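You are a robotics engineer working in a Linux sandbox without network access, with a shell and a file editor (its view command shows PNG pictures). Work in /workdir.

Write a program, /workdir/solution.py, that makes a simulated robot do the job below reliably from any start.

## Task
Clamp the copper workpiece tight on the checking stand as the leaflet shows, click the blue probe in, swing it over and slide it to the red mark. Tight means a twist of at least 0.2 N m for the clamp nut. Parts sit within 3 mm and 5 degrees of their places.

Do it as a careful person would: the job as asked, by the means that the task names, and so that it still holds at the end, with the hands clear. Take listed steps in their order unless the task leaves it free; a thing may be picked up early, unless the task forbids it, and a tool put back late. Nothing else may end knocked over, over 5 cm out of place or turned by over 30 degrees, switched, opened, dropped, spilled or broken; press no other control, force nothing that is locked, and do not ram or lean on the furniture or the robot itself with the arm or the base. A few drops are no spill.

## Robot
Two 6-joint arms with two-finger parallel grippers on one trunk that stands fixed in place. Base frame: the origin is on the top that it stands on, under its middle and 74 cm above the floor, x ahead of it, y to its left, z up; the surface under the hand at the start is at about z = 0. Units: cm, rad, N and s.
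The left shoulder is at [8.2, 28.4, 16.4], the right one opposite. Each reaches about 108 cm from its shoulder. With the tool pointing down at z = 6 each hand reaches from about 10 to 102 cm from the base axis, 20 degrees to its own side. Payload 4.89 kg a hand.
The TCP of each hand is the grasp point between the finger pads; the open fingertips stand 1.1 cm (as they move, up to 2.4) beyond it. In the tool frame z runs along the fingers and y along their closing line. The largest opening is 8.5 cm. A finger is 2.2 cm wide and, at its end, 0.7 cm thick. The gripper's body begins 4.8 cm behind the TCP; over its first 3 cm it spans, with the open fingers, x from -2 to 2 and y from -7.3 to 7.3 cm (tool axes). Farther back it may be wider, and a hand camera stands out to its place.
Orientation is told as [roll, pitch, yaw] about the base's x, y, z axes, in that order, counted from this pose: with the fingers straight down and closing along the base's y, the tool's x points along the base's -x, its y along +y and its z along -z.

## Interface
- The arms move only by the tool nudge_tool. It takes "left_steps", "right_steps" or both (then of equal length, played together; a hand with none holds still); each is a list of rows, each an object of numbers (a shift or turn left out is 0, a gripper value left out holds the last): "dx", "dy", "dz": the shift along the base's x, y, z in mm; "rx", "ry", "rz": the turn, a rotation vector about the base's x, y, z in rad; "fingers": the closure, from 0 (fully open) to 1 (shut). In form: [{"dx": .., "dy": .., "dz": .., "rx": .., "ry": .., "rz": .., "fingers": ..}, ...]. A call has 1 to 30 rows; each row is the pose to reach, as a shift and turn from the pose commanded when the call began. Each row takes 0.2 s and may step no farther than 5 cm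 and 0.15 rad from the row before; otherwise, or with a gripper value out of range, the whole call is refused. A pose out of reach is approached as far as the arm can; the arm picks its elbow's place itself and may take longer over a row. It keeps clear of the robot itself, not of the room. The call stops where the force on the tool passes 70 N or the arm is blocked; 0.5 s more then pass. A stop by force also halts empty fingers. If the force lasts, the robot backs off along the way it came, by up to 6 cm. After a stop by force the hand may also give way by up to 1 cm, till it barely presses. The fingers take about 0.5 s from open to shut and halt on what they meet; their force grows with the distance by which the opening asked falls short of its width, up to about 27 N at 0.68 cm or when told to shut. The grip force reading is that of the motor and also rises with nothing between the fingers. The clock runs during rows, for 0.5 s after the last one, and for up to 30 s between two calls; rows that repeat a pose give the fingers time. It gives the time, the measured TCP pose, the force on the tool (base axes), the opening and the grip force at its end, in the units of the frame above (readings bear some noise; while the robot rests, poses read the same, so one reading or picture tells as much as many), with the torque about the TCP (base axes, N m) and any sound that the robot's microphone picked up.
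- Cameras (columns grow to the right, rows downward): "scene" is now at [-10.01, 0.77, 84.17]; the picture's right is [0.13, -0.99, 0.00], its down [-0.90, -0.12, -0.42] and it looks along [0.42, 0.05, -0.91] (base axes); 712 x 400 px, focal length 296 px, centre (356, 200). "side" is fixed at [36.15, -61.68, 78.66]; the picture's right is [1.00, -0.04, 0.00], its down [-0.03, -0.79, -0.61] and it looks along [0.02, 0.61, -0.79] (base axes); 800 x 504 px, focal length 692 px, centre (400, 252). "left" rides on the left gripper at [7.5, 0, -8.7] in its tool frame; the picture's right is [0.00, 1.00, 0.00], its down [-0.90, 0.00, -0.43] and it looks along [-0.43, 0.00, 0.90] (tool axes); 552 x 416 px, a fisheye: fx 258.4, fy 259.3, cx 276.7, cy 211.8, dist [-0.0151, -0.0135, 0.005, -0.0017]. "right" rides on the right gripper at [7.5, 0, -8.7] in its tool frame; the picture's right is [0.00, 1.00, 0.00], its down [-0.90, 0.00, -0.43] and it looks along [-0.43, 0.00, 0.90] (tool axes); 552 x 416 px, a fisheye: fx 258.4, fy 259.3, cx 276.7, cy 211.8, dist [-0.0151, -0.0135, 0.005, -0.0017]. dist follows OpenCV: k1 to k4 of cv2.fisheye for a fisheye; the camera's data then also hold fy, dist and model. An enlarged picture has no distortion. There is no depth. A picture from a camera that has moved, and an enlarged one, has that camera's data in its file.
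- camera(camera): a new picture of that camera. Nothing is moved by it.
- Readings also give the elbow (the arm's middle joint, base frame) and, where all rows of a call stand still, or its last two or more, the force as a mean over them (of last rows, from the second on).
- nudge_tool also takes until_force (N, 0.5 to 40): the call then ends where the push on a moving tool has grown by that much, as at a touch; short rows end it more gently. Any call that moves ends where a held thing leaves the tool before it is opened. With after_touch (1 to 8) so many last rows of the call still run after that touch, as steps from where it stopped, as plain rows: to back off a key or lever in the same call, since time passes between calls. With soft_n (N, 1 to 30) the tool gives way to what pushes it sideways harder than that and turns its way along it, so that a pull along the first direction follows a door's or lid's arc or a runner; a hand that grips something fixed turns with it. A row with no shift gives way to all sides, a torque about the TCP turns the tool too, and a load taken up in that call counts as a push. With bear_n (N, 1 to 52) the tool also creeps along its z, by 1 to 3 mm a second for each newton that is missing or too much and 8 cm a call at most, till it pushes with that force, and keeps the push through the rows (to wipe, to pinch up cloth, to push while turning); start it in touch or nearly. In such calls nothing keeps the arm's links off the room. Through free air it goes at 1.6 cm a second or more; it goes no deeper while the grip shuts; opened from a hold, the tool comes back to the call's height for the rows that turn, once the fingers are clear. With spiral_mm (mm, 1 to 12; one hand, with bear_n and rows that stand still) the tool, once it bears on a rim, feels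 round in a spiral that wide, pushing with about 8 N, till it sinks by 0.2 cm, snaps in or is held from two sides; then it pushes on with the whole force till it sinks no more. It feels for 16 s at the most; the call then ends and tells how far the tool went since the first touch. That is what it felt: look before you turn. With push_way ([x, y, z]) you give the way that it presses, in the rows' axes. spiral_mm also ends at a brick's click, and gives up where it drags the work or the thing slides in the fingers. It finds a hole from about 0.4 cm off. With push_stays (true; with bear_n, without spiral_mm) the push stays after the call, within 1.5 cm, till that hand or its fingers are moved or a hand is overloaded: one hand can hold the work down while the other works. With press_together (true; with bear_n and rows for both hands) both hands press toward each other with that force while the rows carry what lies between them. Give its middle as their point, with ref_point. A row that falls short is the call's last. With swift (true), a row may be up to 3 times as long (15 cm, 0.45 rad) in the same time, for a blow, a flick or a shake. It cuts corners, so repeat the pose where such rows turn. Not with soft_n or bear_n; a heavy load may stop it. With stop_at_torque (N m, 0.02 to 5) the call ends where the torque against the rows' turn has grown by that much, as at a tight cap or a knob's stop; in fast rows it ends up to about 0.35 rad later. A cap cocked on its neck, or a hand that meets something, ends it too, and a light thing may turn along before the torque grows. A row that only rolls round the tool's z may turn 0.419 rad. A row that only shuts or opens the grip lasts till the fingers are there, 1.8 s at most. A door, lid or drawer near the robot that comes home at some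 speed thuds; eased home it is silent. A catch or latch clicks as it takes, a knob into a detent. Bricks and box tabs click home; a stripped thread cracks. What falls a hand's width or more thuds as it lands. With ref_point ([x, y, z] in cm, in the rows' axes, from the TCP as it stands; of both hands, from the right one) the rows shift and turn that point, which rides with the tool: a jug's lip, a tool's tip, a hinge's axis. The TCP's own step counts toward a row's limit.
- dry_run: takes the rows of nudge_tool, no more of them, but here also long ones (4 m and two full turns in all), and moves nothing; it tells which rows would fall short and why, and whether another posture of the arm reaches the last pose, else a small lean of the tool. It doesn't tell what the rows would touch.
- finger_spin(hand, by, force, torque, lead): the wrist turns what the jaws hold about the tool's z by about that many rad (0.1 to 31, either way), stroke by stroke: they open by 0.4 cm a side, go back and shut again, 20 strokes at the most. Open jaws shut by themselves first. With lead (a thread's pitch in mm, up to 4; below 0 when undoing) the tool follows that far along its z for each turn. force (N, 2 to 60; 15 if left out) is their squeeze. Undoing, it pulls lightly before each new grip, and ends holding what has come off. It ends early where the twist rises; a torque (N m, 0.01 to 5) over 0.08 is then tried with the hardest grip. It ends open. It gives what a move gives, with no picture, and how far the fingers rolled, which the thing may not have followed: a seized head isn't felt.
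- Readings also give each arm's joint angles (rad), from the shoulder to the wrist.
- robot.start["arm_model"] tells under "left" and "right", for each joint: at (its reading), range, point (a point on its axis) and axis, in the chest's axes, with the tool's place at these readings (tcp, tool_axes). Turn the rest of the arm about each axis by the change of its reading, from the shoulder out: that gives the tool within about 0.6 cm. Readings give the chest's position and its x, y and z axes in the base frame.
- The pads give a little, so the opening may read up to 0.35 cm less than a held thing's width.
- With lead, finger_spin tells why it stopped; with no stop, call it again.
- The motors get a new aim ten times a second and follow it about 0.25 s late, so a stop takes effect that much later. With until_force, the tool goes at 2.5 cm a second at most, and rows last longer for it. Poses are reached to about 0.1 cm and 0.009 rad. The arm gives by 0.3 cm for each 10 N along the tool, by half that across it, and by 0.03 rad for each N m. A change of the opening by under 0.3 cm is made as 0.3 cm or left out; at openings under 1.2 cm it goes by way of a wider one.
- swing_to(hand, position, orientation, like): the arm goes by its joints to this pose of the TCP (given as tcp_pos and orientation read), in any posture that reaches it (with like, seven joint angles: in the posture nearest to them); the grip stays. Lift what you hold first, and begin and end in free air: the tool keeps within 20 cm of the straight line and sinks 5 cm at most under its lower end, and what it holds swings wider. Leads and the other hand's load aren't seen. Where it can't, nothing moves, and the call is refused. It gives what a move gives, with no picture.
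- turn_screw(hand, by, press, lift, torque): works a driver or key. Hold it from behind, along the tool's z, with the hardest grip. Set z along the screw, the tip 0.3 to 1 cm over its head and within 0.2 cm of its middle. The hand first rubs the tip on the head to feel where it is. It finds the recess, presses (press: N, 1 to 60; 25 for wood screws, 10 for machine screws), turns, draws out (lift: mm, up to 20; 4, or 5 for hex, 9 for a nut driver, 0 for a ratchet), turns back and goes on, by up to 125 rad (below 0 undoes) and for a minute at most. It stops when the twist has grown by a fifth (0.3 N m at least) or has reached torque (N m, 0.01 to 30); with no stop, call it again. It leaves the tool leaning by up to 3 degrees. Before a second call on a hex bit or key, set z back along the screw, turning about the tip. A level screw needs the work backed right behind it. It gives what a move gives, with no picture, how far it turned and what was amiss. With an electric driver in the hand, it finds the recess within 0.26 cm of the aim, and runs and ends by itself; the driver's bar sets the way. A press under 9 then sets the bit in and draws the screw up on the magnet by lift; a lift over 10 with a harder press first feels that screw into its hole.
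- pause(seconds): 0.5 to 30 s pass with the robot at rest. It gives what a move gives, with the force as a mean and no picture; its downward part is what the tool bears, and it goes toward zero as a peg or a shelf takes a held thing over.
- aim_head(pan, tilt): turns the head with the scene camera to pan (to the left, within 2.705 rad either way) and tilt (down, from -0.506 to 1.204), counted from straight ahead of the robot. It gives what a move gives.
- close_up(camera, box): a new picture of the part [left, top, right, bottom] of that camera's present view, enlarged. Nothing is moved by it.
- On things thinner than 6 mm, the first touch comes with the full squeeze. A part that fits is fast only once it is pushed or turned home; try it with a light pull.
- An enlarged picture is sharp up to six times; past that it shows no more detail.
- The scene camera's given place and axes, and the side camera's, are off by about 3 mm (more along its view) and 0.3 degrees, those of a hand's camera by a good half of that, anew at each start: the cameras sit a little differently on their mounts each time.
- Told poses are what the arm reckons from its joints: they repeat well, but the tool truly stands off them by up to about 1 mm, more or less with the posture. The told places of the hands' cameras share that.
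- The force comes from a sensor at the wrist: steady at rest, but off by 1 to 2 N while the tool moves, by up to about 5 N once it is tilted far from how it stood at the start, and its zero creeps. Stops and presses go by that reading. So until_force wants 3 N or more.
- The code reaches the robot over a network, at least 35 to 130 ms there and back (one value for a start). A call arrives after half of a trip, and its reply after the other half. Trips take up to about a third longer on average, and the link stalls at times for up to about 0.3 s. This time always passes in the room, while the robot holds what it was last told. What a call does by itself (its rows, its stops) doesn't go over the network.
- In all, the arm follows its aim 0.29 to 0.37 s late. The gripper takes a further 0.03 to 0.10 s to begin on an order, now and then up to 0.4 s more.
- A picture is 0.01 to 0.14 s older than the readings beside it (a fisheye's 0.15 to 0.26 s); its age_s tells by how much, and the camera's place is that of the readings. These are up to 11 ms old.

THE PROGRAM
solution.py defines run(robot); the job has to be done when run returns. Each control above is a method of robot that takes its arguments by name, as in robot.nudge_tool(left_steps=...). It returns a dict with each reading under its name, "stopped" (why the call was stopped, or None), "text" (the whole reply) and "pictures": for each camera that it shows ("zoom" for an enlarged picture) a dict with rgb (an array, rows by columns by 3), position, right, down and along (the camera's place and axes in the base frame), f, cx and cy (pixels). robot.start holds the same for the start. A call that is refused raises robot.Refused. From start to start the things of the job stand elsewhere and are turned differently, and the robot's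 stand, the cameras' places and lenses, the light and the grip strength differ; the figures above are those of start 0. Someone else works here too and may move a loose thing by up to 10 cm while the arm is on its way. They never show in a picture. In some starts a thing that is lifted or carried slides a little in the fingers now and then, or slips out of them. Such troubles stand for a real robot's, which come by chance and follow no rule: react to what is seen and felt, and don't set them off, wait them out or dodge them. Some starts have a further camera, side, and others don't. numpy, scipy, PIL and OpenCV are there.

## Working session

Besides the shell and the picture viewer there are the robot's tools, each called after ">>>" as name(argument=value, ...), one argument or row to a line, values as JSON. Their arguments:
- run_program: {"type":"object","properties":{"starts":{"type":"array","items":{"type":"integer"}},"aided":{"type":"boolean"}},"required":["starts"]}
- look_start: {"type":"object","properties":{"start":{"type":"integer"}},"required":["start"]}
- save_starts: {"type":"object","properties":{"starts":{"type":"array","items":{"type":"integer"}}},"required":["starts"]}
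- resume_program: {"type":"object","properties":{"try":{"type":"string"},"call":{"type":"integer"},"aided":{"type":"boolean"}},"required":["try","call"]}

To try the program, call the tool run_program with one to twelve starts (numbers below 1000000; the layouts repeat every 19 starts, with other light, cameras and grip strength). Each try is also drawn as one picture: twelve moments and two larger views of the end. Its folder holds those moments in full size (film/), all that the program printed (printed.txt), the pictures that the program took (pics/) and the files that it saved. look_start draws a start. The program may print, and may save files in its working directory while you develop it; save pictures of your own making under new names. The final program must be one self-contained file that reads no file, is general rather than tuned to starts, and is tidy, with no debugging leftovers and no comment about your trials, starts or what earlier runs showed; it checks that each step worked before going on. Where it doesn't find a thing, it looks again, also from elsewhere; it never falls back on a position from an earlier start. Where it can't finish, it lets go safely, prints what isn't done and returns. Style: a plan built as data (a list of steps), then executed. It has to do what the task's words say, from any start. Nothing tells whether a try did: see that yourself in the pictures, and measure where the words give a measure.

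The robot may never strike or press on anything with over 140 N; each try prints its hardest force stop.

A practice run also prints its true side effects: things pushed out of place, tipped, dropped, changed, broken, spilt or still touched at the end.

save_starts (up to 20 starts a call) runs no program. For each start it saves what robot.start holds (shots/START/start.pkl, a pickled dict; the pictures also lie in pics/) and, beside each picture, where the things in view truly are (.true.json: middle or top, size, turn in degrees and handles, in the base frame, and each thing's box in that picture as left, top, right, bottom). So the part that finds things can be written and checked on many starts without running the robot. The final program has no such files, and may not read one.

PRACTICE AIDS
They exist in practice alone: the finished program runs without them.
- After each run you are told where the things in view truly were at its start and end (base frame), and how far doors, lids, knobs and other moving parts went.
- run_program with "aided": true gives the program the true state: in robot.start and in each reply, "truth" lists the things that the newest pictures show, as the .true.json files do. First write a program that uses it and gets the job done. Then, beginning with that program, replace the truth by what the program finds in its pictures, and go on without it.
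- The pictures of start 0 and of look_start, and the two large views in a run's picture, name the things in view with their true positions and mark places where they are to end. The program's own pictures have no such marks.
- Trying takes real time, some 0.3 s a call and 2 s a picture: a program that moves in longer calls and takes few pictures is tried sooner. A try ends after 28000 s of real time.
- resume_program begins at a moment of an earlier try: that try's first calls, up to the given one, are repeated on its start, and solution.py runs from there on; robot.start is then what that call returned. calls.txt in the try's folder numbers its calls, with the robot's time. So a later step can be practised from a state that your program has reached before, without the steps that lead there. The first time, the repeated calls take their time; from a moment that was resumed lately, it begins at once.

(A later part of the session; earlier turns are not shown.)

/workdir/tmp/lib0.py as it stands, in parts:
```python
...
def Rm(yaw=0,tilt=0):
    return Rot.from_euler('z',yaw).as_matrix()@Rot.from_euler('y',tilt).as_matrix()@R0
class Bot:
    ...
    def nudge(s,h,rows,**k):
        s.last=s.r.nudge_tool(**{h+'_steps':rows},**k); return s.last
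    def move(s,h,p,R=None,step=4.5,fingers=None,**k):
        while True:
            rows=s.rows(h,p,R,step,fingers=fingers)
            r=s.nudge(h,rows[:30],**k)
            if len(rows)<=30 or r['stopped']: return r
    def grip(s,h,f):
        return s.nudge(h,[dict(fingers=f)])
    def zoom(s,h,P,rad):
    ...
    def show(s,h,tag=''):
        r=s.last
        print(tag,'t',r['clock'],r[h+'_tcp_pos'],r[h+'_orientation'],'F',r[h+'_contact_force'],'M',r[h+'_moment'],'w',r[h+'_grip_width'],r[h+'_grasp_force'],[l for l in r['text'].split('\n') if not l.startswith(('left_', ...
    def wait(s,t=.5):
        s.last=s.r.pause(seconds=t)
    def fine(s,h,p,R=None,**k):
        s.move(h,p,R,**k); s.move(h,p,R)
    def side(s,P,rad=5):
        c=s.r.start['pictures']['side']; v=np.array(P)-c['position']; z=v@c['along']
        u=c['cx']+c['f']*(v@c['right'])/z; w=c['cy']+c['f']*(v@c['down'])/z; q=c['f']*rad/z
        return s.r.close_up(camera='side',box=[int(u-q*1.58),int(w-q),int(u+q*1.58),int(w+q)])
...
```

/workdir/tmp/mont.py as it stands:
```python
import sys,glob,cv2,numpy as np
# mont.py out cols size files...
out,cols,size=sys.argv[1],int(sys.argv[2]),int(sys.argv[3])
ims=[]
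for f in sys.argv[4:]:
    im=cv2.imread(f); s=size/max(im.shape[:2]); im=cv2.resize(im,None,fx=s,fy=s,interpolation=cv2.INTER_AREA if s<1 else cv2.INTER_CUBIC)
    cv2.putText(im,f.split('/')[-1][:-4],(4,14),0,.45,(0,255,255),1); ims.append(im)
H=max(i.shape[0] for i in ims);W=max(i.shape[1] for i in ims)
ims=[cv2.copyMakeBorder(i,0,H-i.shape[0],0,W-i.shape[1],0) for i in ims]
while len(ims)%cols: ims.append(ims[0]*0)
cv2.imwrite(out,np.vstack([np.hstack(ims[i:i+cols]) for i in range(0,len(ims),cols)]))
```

>>> run_program(
  starts=[1,2,3,4,5,6,7,8],
)

```text
start 1: the program ran to its end; ended at 3 s after 2 calls; force stops 0; side effects: none; picture: runs/022_start1/film.png
truly, at the start (base frame, cm): locating pin middle [15.1, -9.7, 1.5], turned 178.0 degrees; locating pin middle [22.9, -2.1, 1.5], turned -150.0 degrees; copper test workpiece middle [17.3, 6.2, 0.8], turned -111.0 degrees; clamp washer middle [44.5, 5.5, 2.1], turned -90.0 degrees; clamp nut middle [36.4, 17.6, 0.8], turned -95.0 degrees; gauging probe middle [27.0, -28.0, 6.6], turned -90.0 degrees; swing arm middle [42.3, -20.3, 8.0], turned to 80.0 degrees (shut 0.0, open 80.0); probe slide middle [40.9, -21.8, 7.9], slid to 0.0 (shut 0.0, open 4.2); probe leaflet middle [60.6, -5.5, 13.3], turned -88.0 degrees; notebook middle [60.0, 30.0, 0.7], turned -84.0 degrees; scrap tray middle [36.0, -50.8, 1.5], turned -90.0 degrees
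truly, at the end (base frame, cm): locating pin middle [15.1, -9.7, 1.5], turned 178.0 degrees; locating pin middle [22.9, -2.1, 1.5], turned -150.0 degrees; copper test workpiece middle [17.3, 6.2, 0.8], turned -111.0 degrees; clamp washer middle [44.5, 5.5, 2.1], turned -90.0 degrees; clamp nut middle [36.4, 17.6, 0.8], turned -95.0 degrees; gauging probe middle [27.0, -28.0, 6.6], turned -90.0 degrees; swing arm middle [42.3, -20.3, 8.0], turned to 80.0 degrees (shut 0.0, open 80.0); probe slide middle [40.9, -21.8, 7.9], slid to 0.0 (shut 0.0, open 4.2); probe leaflet middle [60.6, -5.5, 13.3], turned -88.0 degrees; notebook middle [60.0, 30.0, 0.7], turned -84.0 degrees; scrap tray middle [36.0, -50.8, 1.5], turned -90.0 degrees
truly, parts that move: swing arm turns from 0 (shut) to 80 (open) degrees: 80 at the start, 80 to 80 on the way, 80 at the end; probe slide slides from 0 (shut) to 42 (open) mm: 0 at the start, 0 to 0 on the way, 0 at the end
GRIP 26.9 26.5 ['scene', 'right', 'left', 'side']

start 2: the program ran to its end; ended at 3 s after 2 calls; force stops 0; side effects: none; picture: runs/022_start2/film.png
truly, at the start (base frame, cm): locating pin middle [20.2, -3.2, 1.5], turned 68.0 degrees; locating pin middle [29.3, -16.7, 1.5], turned 95.0 degrees; copper test workpiece middle [18.5, 14.2, 0.8], turned -24.0 degrees; clamp washer middle [44.5, 10.5, 2.1], turned -90.0 degrees; clamp nut middle [48.1, 20.5, 0.8], turned -152.0 degrees; gauging probe middle [27.0, -23.0, 6.6], turned -90.0 degrees; probe leaflet middle [57.9, -11.9, 13.3], turned -88.0 degrees; swing arm middle [42.3, -15.3, 8.0], turned to 80.0 degrees (shut 0.0, open 80.0); probe slide middle [40.9, -16.8, 7.9], slid to 0.0 (shut 0.0, open 4.2); notebook middle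 [60.0, 35.0, 0.7], turned -84.0 degrees
truly, at the end (base frame, cm): locating pin middle [20.2, -3.2, 1.5], turned 68.0 degrees; locating pin middle [29.3, -16.7, 1.5], turned 95.0 degrees; copper test workpiece middle [18.5, 14.2, 0.8], turned -24.0 degrees; clamp washer middle [44.5, 10.5, 2.1], turned -90.0 degrees; clamp nut middle [48.1, 20.5, 0.8], turned -152.0 degrees; gauging probe middle [27.0, -23.0, 6.6], turned -90.0 degrees; probe leaflet middle [57.9, -11.9, 13.3], turned -88.0 degrees; swing arm middle [42.3, -15.3, 8.0], turned to 80.0 degrees (shut 0.0, open 80.0); probe slide middle [40.9, -16.8, 7.9], slid to 0.0 (shut 0.0, open 4.2); notebook middle [60.0, 35.0, 0.7], turned -84.0 degrees
truly, parts that move: swing arm turns from 0 (shut) to 80 (open) degrees: 80 at the start, 80 to 80 on the way, 80 at the end; probe slide slides from 0 (shut) to 42 (open) mm: 0 at the start, 0 to 0 on the way, 0 at the end
GRIP 22.2 23.3 ['scene', 'right', 'left', 'side']

start 3: the program ran to its end; ended at 3 s after 2 calls; force stops 0; side effects: none; picture: runs/022_start3/film.png
truly, at the start (base frame, cm): locating pin middle [35.7, 9.6, 1.5], turned -165.0 degrees; locating pin middle [20.5, -13.6, 1.5], turned -37.0 degrees; copper test workpiece middle [33.5, 27.7, 0.8], turned -6.0 degrees; clamp washer middle [44.5, 10.5, 2.1], turned -90.0 degrees; clamp nut middle [23.7, 3.5, 0.8], turned -105.0 degrees; gauging probe middle [27.0, -23.0, 6.6], turned -90.0 degrees; swing arm middle [42.3, -15.3, 8.0], turned to 80.0 degrees (shut 0.0, open 80.0); probe slide middle [40.9, -16.8, 7.9], slid to 0.0 (shut 0.0, open 4.2); probe leaflet middle [59.5, -5.9, 13.3], turned -91.0 degrees; notebook middle [60.0, 35.0, 0.7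], turned -84.0 degrees
truly, at the end (base frame, cm): locating pin middle [35.7, 9.6, 1.5], turned -165.0 degrees; locating pin middle [20.5, -13.6, 1.5], turned -37.0 degrees; copper test workpiece middle [33.5, 27.7, 0.8], turned -6.0 degrees; clamp washer middle [44.5, 10.5, 2.1], turned -90.0 degrees; clamp nut middle [23.7, 3.5, 0.8], turned -105.0 degrees; gauging probe middle [27.0, -23.0, 6.6], turned -90.0 degrees; swing arm middle [42.3, -15.3, 8.0], turned to 80.0 degrees (shut 0.0, open 80.0); probe slide middle [40.9, -16.8, 7.9], slid to 0.0 (shut 0.0, open 4.2); probe leaflet middle [59.5, -5.9, 13.3], turned -91.0 degrees; notebook middle [60.0, 35.0, 0.7], turned -84.0 degrees
truly, parts that move: swing arm turns from 0 (shut) to 80 (open) degrees: 80 at the start, 80 to 80 on the way, 80 at the end; probe slide slides from 0 (shut) to 42 (open) mm: 0 at the start, 0 to 0 on the way, 0 at the end
GRIP 35.2 32.7 ['scene', 'right', 'left', 'side']

start 4: the program ran to its end; ended at 3 s after 2 calls; force stops 0; side effects: none; picture: runs/022_start4/film.png
truly, at the start (base frame, cm): locating pin middle [26.1, -9.7, 1.5], turned 64.0 degrees; locating pin middle [41.1, 7.8, 1.5], turned -87.0 degrees; copper test workpiece middle [12.3, 8.2, 0.8], turned 45.0 degrees; clamp washer middle [44.5, 10.5, 2.1], turned -90.0 degrees; clamp nut middle [21.0, 1.5, 0.8], turned 89.0 degrees; gauging probe middle [27.0, -23.0, 6.6], turned -90.0 degrees; probe leaflet middle [60.4, -14.8, 13.3], turned -96.0 degrees; probe slide middle [40.9, -16.8, 7.9], slid to 0.0 (shut 0.0, open 4.2); swing arm middle [42.3, -15.3, 8.0], turned to 80.0 degrees (shut 0.0, open 80.0); notebook middle [60.0, 35.0, 0.7], turned -84.0 degrees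; scrap tray middle [36.0, -45.8, 1.5], turned -90.0 degrees
truly, at the end (base frame, cm): locating pin middle [26.1, -9.7, 1.5], turned 64.0 degrees; locating pin middle [41.1, 7.8, 1.5], turned -87.0 degrees; copper test workpiece middle [12.3, 8.2, 0.8], turned 45.0 degrees; clamp washer middle [44.5, 10.5, 2.1], turned -90.0 degrees; clamp nut middle [21.0, 1.5, 0.8], turned 89.0 degrees; gauging probe middle [27.0, -23.0, 6.6], turned -90.0 degrees; probe leaflet middle [60.4, -14.8, 13.3], turned -96.0 degrees; probe slide middle [40.9, -16.8, 7.9], slid to 0.0 (shut 0.0, open 4.2); swing arm middle [42.3, -15.3, 8.0], turned to 80.0 degrees (shut 0.0, open 80.0); notebook middle [60.0, 35.0, 0.7], turned -84.0 degrees; scrap tray middle [36.0, -45.8, 1.5], turned -90.0 degrees
truly, parts that move: probe slide slides from 0 (shut) to 42 (open) mm: 0 at the start, 0 to 0 on the way, 0 at the end; swing arm turns from 0 (shut) to 80 (open) degrees: 80 at the start, 80 to 80 on the way, 80 at the end
GRIP 21.1 20.2 ['scene', 'right', 'left', 'side']

start 5: the program ran to its end; ended at 3 s after 2 calls; force stops 0; side effects: none; picture: runs/022_start5/film.png
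truly, at the start (base frame, cm): locating pin middle [36.0, 34.3, 1.5], turned 78.0 degrees; locating pin middle [27.8, 26.8, 1.5], turned -104.0 degrees; copper test workpiece middle [17.7, 6.1, 0.8], turned -111.0 degrees; clamp washer middle [39.5, 15.5, 2.1], turned -90.0 degrees; clamp nut middle [47.2, 17.9, 0.8], turned 7.0 degrees; gauging probe middle [22.0, -18.0, 6.6], turned -90.0 degrees; swing arm middle [37.3, -10.3, 8.0], turned to 80.0 degrees (shut 0.0, open 80.0); probe slide middle [35.9, -11.8, 7.9], slid to 0.0 (shut 0.0, open 4.2); notebook middle [55.0, 40.0, 0.7], turned -84.0 degrees; probe leaflet middle [52.8, -12.8, 13.3], turned -96.0 degrees
truly, at the end (base frame, cm): locating pin middle [36.0, 34.3, 1.5], turned 78.0 degrees; locating pin middle [27.8, 26.8, 1.5], turned -104.0 degrees; copper test workpiece middle [17.7, 6.1, 0.8], turned -111.0 degrees; clamp washer middle [39.5, 15.5, 2.1], turned -90.0 degrees; clamp nut middle [47.2, 17.9, 0.8], turned 7.0 degrees; gauging probe middle [22.0, -18.0, 6.6], turned -90.0 degrees; swing arm middle [37.3, -10.3, 8.0], turned to 80.0 degrees (shut 0.0, open 80.0); probe slide middle [35.9, -11.8, 7.9], slid to 0.0 (shut 0.0, open 4.2); notebook middle [55.0, 40.0, 0.7], turned -84.0 degrees; probe leaflet middle [52.8, -12.8, 13.3], turned -96.0 degrees
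truly, parts that move: swing arm turns from 0 (shut) to 80 (open) degrees: 80 at the start, 80 to 80 on the way, 80 at the end; probe slide slides from 0 (shut) to 42 (open) mm: 0 at the start, 0 to 0 on the way, 0 at the end
GRIP 19.5 19.6 ['scene', 'right', 'left', 'side']

start 6: the program ran to its end; ended at 3 s after 2 calls; force stops 0; side effects: none; picture: runs/022_start6/film.png
truly, at the start (base frame, cm): locating pin middle [41.4, 12.3, 1.5], turned -6.0 degrees; locating pin middle [22.0, -12.5, 0.5], turned -117.0 degrees; copper test workpiece middle [26.2, 23.1, 0.8], turned -79.0 degrees; clamp washer middle [39.5, 5.5, 2.1], turned -90.0 degrees; clamp nut middle [32.3, 3.1, 0.8], turned 31.0 degrees; gauging probe middle [22.0, -28.0, 6.6], turned -90.0 degrees; notebook middle [55.0, 30.0, 0.7], turned -84.0 degrees; probe leaflet middle [55.5, -13.2, 13.3], turned -90.0 degrees; swing arm middle [37.3, -20.3, 8.0], turned to 80.0 degrees (shut 0.0, open 80.0); probe slide middle [35.9, -21.8, 7.9], slid to 0.0 (shut 0.0, open 4.2)
truly, at the end (base frame, cm): locating pin middle [41.4, 12.3, 1.5], turned -6.0 degrees; locating pin middle [22.0, -12.5, 0.5], turned -117.0 degrees; copper test workpiece middle [26.2, 23.1, 0.8], turned -79.0 degrees; clamp washer middle [39.5, 5.5, 2.1], turned -90.0 degrees; clamp nut middle [32.3, 3.1, 0.8], turned 31.0 degrees; gauging probe middle [22.0, -28.0, 6.6], turned -90.0 degrees; notebook middle [55.0, 30.0, 0.7], turned -84.0 degrees; probe leaflet middle [55.5, -13.2, 13.3], turned -90.0 degrees; swing arm middle [37.3, -20.3, 8.0], turned to 80.0 degrees (shut 0.0, open 80.0); probe slide middle [35.9, -21.8, 7.9], slid to 0.0 (shut 0.0, open 4.2)
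truly, parts that move: swing arm turns from 0 (shut) to 80 (open) degrees: 80 at the start, 80 to 80 on the way, 80 at the end; probe slide slides from 0 (shut) to 42 (open) mm: 0 at the start, 0 to 0 on the way, 0 at the end
GRIP 17.7 20.2 ['scene', 'right', 'left', 'side']

start 7: the program ran to its end; ended at 3 s after 2 calls; force stops 0; side effects: probe check leaflet is still touched; picture: runs/022_start7/film.png
truly, at the start (base frame, cm): locating pin middle [25.8, 21.8, 1.5], turned -112.0 degrees; locating pin middle [44.2, 16.4, 1.5], turned 36.0 degrees; copper test workpiece middle [19.9, -13.2, 0.8], turned -49.0 degrees; clamp washer middle [44.5, 10.5, 2.1], turned -90.0 degrees; clamp nut middle [10.0, -1.2, 0.8], turned 76.0 degrees; gauging probe middle [27.0, -23.0, 6.6], turned -90.0 degrees; swing arm middle [42.3, -15.3, 8.0], turned to 80.0 degrees (shut 0.0, open 80.0); probe slide middle [40.9, -16.8, 7.9], slid to 0.0 (shut 0.0, open 4.2); notebook middle [60.0, 35.0, 0.7], turned -84.0 degrees; probe leaflet middle [58.2, 1.3, 13.3], turned -91.0 degrees; scrap tray middle [36.0, -45.8, 1.5], turned -90.0 degrees
truly, at the end (base frame, cm): locating pin middle [25.8, 21.8, 1.5], turned -112.0 degrees; locating pin middle [44.2, 16.4, 1.5], turned 36.0 degrees; copper test workpiece middle [19.9, -13.2, 0.8], turned -49.0 degrees; clamp washer middle [44.5, 10.5, 2.1], turned -90.0 degrees; clamp nut middle [10.0, -1.2, 0.8], turned 76.0 degrees; gauging probe middle [27.0, -23.0, 6.6], turned -90.0 degrees; swing arm middle [42.3, -15.3, 8.0], turned to 80.0 degrees (shut 0.0, open 80.0); probe slide middle [40.9, -16.8, 7.9], slid to 0.0 (shut 0.0, open 4.2); probe leaflet middle [58.2, 2.8, 15.2], turned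 -91.0 degrees; notebook middle [60.0, 35.0, 0.7], turned -84.0 degrees; scrap tray middle [36.0, -45.8, 1.5], turned -90.0 degrees
truly, parts that move: swing arm turns from 0 (shut) to 80 (open) degrees: 80 at the start, 80 to 80 on the way, 80 at the end; probe slide slides from 0 (shut) to 42 (open) mm: 0 at the start, 0 to 0 on the way, 0 at the end
GRIP 26.5 29.8 ['scene', 'right', 'left', 'side']

start 8: the program ran to its end; ended at 3 s after 2 calls; force stops 0; side effects: none; picture: runs/022_start8/film.png
truly, at the start (base frame, cm): locating pin middle [56.7, 18.7, 1.5], turned -136.0 degrees; locating pin middle [37.2, -22.4, 1.5], turned -1.0 degrees; copper test workpiece middle [15.7, 2.0, 0.8], turned -165.0 degrees; clamp washer middle [44.5, 5.5, 2.1], turned -90.0 degrees; clamp nut middle [26.2, -4.7, 0.8], turned 55.0 degrees; gauging probe middle [27.0, -28.0, 6.6], turned -90.0 degrees; swing arm middle [42.3, -20.3, 8.0], turned to 80.0 degrees (shut 0.0, open 80.0); probe leaflet middle [60.7, -8.4, 13.3], turned -93.0 degrees; probe slide middle [40.9, -21.8, 7.9], slid to 0.0 (shut 0.0, open 4.2); notebook middle [60.0, 30.0, 0.7], turned -84.0 degrees
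truly, at the end (base frame, cm): locating pin middle [56.7, 18.7, 1.5], turned -136.0 degrees; locating pin middle [37.2, -22.4, 1.5], turned -1.0 degrees; copper test workpiece middle [15.7, 2.0, 0.8], turned -165.0 degrees; clamp washer middle [44.5, 5.5, 2.1], turned -90.0 degrees; clamp nut middle [26.2, -4.7, 0.8], turned 55.0 degrees; gauging probe middle [27.0, -28.0, 6.6], turned -90.0 degrees; swing arm middle [42.3, -20.3, 8.0], turned to 80.0 degrees (shut 0.0, open 80.0); probe leaflet middle [60.7, -8.4, 13.3], turned -93.0 degrees; probe slide middle [40.9, -21.8, 7.9], slid to 0.0 (shut 0.0, open 4.2); notebook middle [60.0, 30.0, 0.7], turned -84.0 degrees
truly, parts that move: swing arm turns from 0 (shut) to 80 (open) degrees: 80 at the start, 80 to 80 on the way, 80 at the end; probe slide slides from 0 (shut) to 42 (open) mm: 0 at the start, 0 to 0 on the way, 0 at the end
GRIP 28.9 29.1 ['scene', 'right', 'left', 'side']
```

```bash
cd /workdir
cat > tmp/e8.py <<'E'
def run(robot):
    b=Bot(robot); h='left'
    b.wait()
    b.move(h,[33,-3.9,20]); b.move(h,[38,30,28],Rm(0))
    h='right'; P=(27,-23.0); K=(39.63,-16.6)
    b.move(h,[*P,24],Rm(0),fingers=.4); b.wait(); b.zoom(h,[*P,11],4)
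    b.fine(h,[*P,12.0],Rm(0)); b.grip(h,1); b.show(h,'grip'); robot.camera(camera=h)
    for i in range(3):
        b.nudge(h,[dict(dz=5*k) for k in range(1,5)]); b.show(h,'lift')
    b.move(h,[*P,23]); b.wait(); b.zoom(h,[*P,17],5); b.side([*P,16],9)
    b.move('left',[33,2,16],Rot.from_euler('x',-1.0).as_matrix()@Rm(-np.pi/2)); b.wait(); b.zoom('left',[*P,17],7)
    b.move('left',[38,30,28],Rm(0))
    b.move(h,[*K,23]); b.fine(h,[*K,21],Rm(0)); b.wait(); b.zoom(h,[*K,9],3)
    b.move(h,[*K,14],step=.25,until_force=4); b.show(h,'touch'); b.wait(); b.zoom(h,[*K,9],3)
    for F in (6,10,14,18,22):
        b.nudge(h,[{}]*8,bear_n=F); b.show(h,'bear%d'%F)
    b.zoom(h,[*K,12],5)
E
cat tmp/lib0.py tmp/e8.py > solution.py
```

```text
(no output)
```

>>> resume_program(
  try="010_start0",
  call=133,
)

```text
start 0: the program crashed; ended at 319 s after 16 calls; force stops 0; side effects: gauging probe is still touched; picture: runs/023_start0/film.png
truly, at the start (base frame, cm): locating pin middle [25.7, 2.0, 1.5], turned 126.0 degrees; locating pin middle [15.8, -13.4, 1.5], turned -63.0 degrees; copper test workpiece middle [22.8, -8.9, 0.8], turned -103.0 degrees; clamp washer middle [44.5, 10.5, 2.1], turned -90.0 degrees; clamp nut middle [24.5, 27.4, 0.8], turned -8.0 degrees; gauging probe middle [27.0, -23.0, 6.6], turned -90.0 degrees; probe leaflet middle [57.9, -9.2, 13.3], turned -90.0 degrees; notebook middle [60.0, 35.0, 0.7], turned -84.0 degrees; swing arm middle [42.3, -15.3, 8.0], turned to 80.0 degrees (shut 0.0, open 80.0); probe slide middle [40.9, -16.8, 7.9], slid to 0.0 (shut 0.0, open 4.2)
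truly, at the end (base frame, cm): locating pin middle [33.0, -0.7, 2.1], turned 125.0 degrees; locating pin middle [33.0, -10.3, 2.1], turned -62.0 degrees; copper test workpiece middle [33.0, -5.5, 2.8], turned -90.0 degrees; clamp washer middle [33.0, -3.8, 3.4], turned -90.0 degrees; clamp nut middle [33.0, -3.9, 4.3], turned -149.0 degrees; gauging probe middle [27.0, -23.0, 17.6], turned -90.0 degrees; probe slide middle [40.9, -16.8, 7.9], slid to 0.0 (shut 0.0, open 4.2); swing arm middle [42.3, -15.3, 8.0], turned to 80.0 degrees (shut 0.0, open 80.0); scrap tray middle [36.0, -45.8, 1.5], turned -90.0 degrees; notebook middle [60.0, 35.0, 0.7], turned -84.0 degrees; probe leaflet middle [57.9, -9.2, 13.3], turned -90.0 degrees; new element middle [31.0, -57.0, 2.8], turned -90.0 degrees; clogged element middle [41.0, -57.0, 2.8], turned -90.0 degrees
truly, parts that move: swing arm turns from 0 (shut) to 80 (open) degrees: 80 at the start, 80 to 80 on the way, 80 at the end; probe slide slides from 0 (shut) to 42 (open) mm: 0 at the start, 0 to 0 on the way, 0 at the end
grip t 312.5 [27.09, -22.99, 11.96] [0.003, -0.003, -0.007] F [-0.4, 0.2, 0.4] M [-0.03, 0.01, 0.0] w 2.28 26.5 []
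lift t 314.0 [27.09, -22.98, 13.96] [0.003, -0.003, -0.007] F [-0.1, 0.6, -1.1] M [-0.08, -0.03, -0.01] w 2.28 26.7 []
lift t 315.4 [27.0, -23.0, 15.91] [0.003, -0.003, -0.007] F [-0.3, 0.4, -1.0] M [-0.05, -0.05, 0.0] w 2.28 26.7 []
lift t 316.9 [27.02, -22.99, 17.96] [0.003, -0.003, -0.007] F [0.2, 0.0, -1.1] M [0.0, 0.02, 0.0] w 2.28 26.8 []
Traceback (most recent call last):
  File "solution.py", line 70, in run
    b.move(h,[*P,23]); b.wait(); b.zoom(h,[*P,17],5); b.side([*P,16],9)
                                                      ~~~~~~^^^^^^^^^^^
  File "solution.py", line 57, in side
    c=s.r.start['pictures']['side']; v=np.array(P)-c['position']; z=v@c['along']
      ~~~~~~~~~~~~~~~~~~~~~^^^^^^^^
KeyError: 'side'
```

```bash
cd /workdir; d=$(ls -d runs/* | tail -1); echo $d; tail -1 $d/calls.txt; python3 tmp/mont.py tmp/m.png 4 400 $(ls $d/pics/*.png | tail -n 8)
```

```text
runs/023_start0
149 319.0 s close_up
```

View /workdir/tmp/m.png

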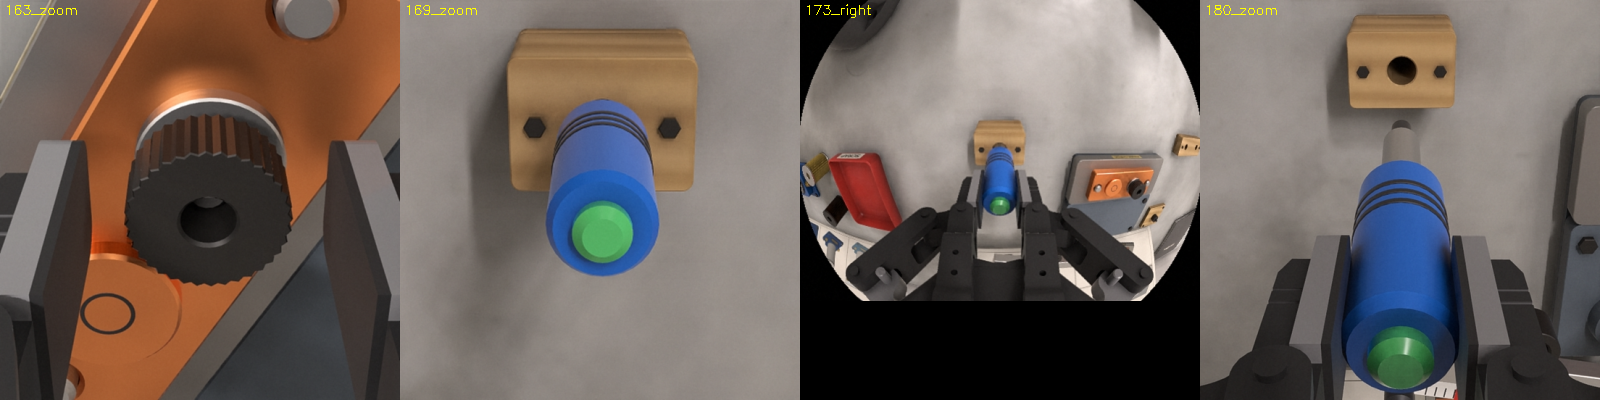

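```bash
cd /workdir; ls; ls tmp runs; cat tmp/lib0.py; cat tmp/e8.py
```

```text
pics
runs
shots
solution.py
start0
tmp
runs:
001_start0
003_start0
004_start0
005_start0
006_start0
007_start0
008_start0
009_start0
010_start0
011_start0
012_start0
013_start0
014_start0
015_start0
016_start0
017_start0
018_start0
019_start0
020_start0
021_start0
022_start1
022_start2
022_start3
022_start4
022_start5
022_start6
022_start7
022_start8
023_start0

tmp:
e1.py
e2.py
e3.py
e4.py
e5.py
e6.py
e7.py
e8.py
g1.py
lib0.py
m.png
m2.png
mont.py
ov.py
ov0.png
ov1.png
ov2.png
ov3.png
tri.py
import numpy as np, cv2, time
from scipy.spatial.transform import Rotation as Rot
R0=np.diag([-1.,1,-1])
def Rm(yaw=0,tilt=0):
    return Rot.from_euler('z',yaw).as_matrix()@Rot.from_euler('y',tilt).as_matrix()@R0
class Bot:
    def __init__(s,robot):
        s.r=robot; s.last=robot.start; s.cam={}
        for h in('left','right'):
            s.cam[h]=dict(f=258.4,fy=259.3,cx=276.7,cy=211.8,dist=[-0.0151,-0.0135,0.005,-0.0017])
            if h in robot.start['pictures']: s.cam[h]=robot.start['pictures'][h]
    def pose(s,h):
        return np.array(s.last[h+'_tcp_pos']),Rot.from_euler('xyz',s.last[h+'_orientation']).as_matrix()@R0
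    def rows(s,h,p,R=None,step=4.5,rstep=.14,fingers=None):
        p0,Ra=s.pose(h); R=Ra if R is None else R
        d=np.array(p,float)-p0; w=Rot.from_matrix(R@Ra.T).as_rotvec()
        n=int(max(1,np.ceil(np.linalg.norm(d)/step),np.ceil(np.linalg.norm(w)/rstep)))
        out=[]
        for i in range(1,n+1):
            t=i/n
            r=dict(zip(('dx','dy','dz','rx','ry','rz'),map(float,[*(d*t*10),*(w*t)])))
            if fingers is not None:r['fingers']=fingers
            out.append(r)
        return out
    def nudge(s,h,rows,**k):
        s.last=s.r.nudge_tool(**{h+'_steps':rows},**k); return s.last
    def move(s,h,p,R=None,step=4.5,fingers=None,**k):
        while True:
            rows=s.rows(h,p,R,step,fingers=fingers)
            r=s.nudge(h,rows[:30],**k)
            if len(rows)<=30 or r['stopped']: return r
    def grip(s,h,f):
        return s.nudge(h,[dict(fingers=f)])
    def zoom(s,h,P,rad):
        p,R=s.pose(h); c=s.cam[h]
        C=p+R@np.array([7.5,0,-8.7])
        A=np.array([[0,1,0],[-.903,0,-.43],[-.43,0,.903]])@R.T
        v=A@(np.array(P)-C); rr=np.hypot(v[0],v[1]); th=np.arctan2(rr,v[2])
        k=c['dist']; td=th*(1+k[0]*th**2+k[1]*th**4+k[2]*th**6+k[3]*th**8)
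        u=c['cx']+c['f']*td*v[0]/max(rr,1e-9); w=c['cy']+c['fy']*td*v[1]/max(rr,1e-9)
        q=c['f']*rad/np.linalg.norm(v)
        box=[int(max(0,u-q)),int(max(0,w-q)),int(min(552,u+q)),int(min(416,w+q))]
        return s.r.close_up(camera=h,box=box)['pictures']['zoom']
    def view(s,h,P,dist,yaw=0,tilt=0,rad=3):
        R=Rm(yaw,tilt)
        C=np.array(P)-dist*(R@np.array([-.43,0,.903]))
        s.move(h,C-R@np.array([7.5,0,-8.7]),R)
        return s.zoom(h,P,rad)
    def show(s,h,tag=''):
        r=s.last
        print(tag,'t',r['clock'],r[h+'_tcp_pos'],r[h+'_orientation'],'F',r[h+'_contact_force'],'M',r[h+'_moment'],'w',r[h+'_grip_width'],r[h+'_grasp_force'],[l for l in r['text'].split('\n') if not l.startswith(('left_','right_','chest','clock','head','right joints','left joints'))])
    def wait(s,t=.5):
        s.last=s.r.pause(seconds=t)
    def fine(s,h,p,R=None,**k):
        s.move(h,p,R,**k); s.move(h,p,R)
    def side(s,P,rad=5):
        c=s.r.start['pictures']['side']; v=np.array(P)-c['position']; z=v@c['along']
        u=c['cx']+c['f']*(v@c['right'])/z; w=c['cy']+c['f']*(v@c['down'])/z; q=c['f']*rad/z
        return s.r.close_up(camera='side',box=[int(u-q*1.58),int(w-q),int(u+q*1.58),int(w+q)])
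    def width(s,h,w): return s.grip(h,float(np.clip(1-w/8.52,0,1)))
def run(robot):
    b=Bot(robot); h='left'
    b.wait()
    b.move(h,[33,-3.9,20]); b.move(h,[38,30,28],Rm(0))
    h='right'; P=(27,-23.0); K=(39.63,-16.6)
    b.move(h,[*P,24],Rm(0),fingers=.4); b.wait(); b.zoom(h,[*P,11],4)
    b.fine(h,[*P,12.0],Rm(0)); b.grip(h,1); b.show(h,'grip'); robot.camera(camera=h)
    for i in range(3):
        b.nudge(h,[dict(dz=5*k) for k in range(1,5)]); b.show(h,'lift')
    b.move(h,[*P,23]); b.wait(); b.zoom(h,[*P,17],5); b.side([*P,16],9)
    b.move('left',[33,2,16],Rot.from_euler('x',-1.0).as_matrix()@Rm(-np.pi/2)); b.wait(); b.zoom('left',[*P,17],7)
    b.move('left',[38,30,28],Rm(0))
    b.move(h,[*K,23]); b.fine(h,[*K,21],Rm(0)); b.wait(); b.zoom(h,[*K,9],3)
    b.move(h,[*K,14],step=.25,until_force=4); b.show(h,'touch'); b.wait(); b.zoom(h,[*K,9],3)
    for F in (6,10,14,18,22):
        b.nudge(h,[{}]*8,bear_n=F); b.show(h,'bear%d'%F)
    b.zoom(h,[*K,12],5)
```

View /workdir/start0/pics/000_scene.png

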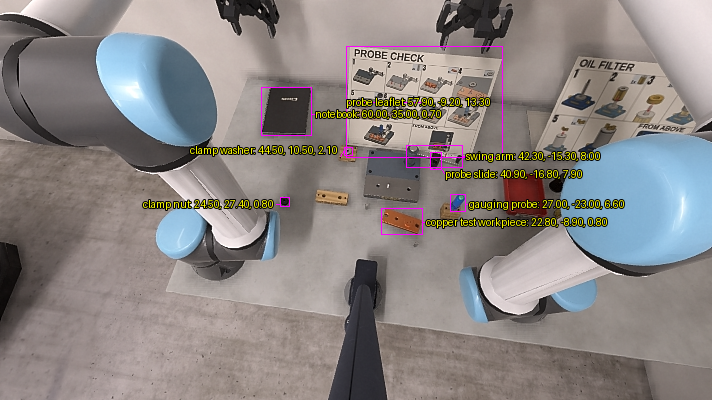

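View /workdir/start0/pics/000_side.png

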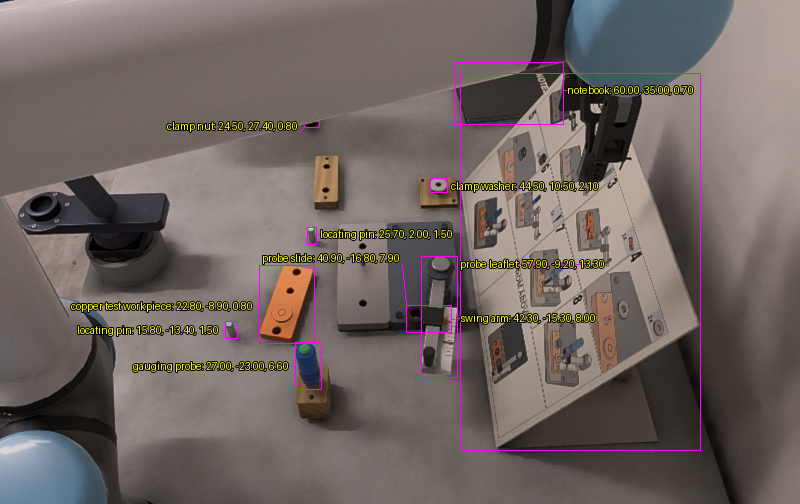

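```bash
cd /workdir; cat > tmp/e9.py <<'EOF'
def run(robot):
    b=Bot(robot); h='right'; K=(39.63,-16.6)
    b.wait()
    b.move(h,[*K,23]); b.fine(h,[*K,21.2],Rm(0)); b.wait(); b.zoom(h,[*K,9],3); robot.camera(camera=h)
    b.move(h,[*K,14],step=.25,until_force=4); b.show(h,'touch'); b.wait(); b.zoom(h,[*K,9],3)
    for F in (6,10,14,18,22):
        b.nudge(h,[{}]*8,bear_n=F); b.show(h,'bear%d'%F)
    b.zoom(h,[*K,12],5)
EOF
cat tmp/lib0.py tmp/e9.py > solution.py
```

```text
(no output)
```

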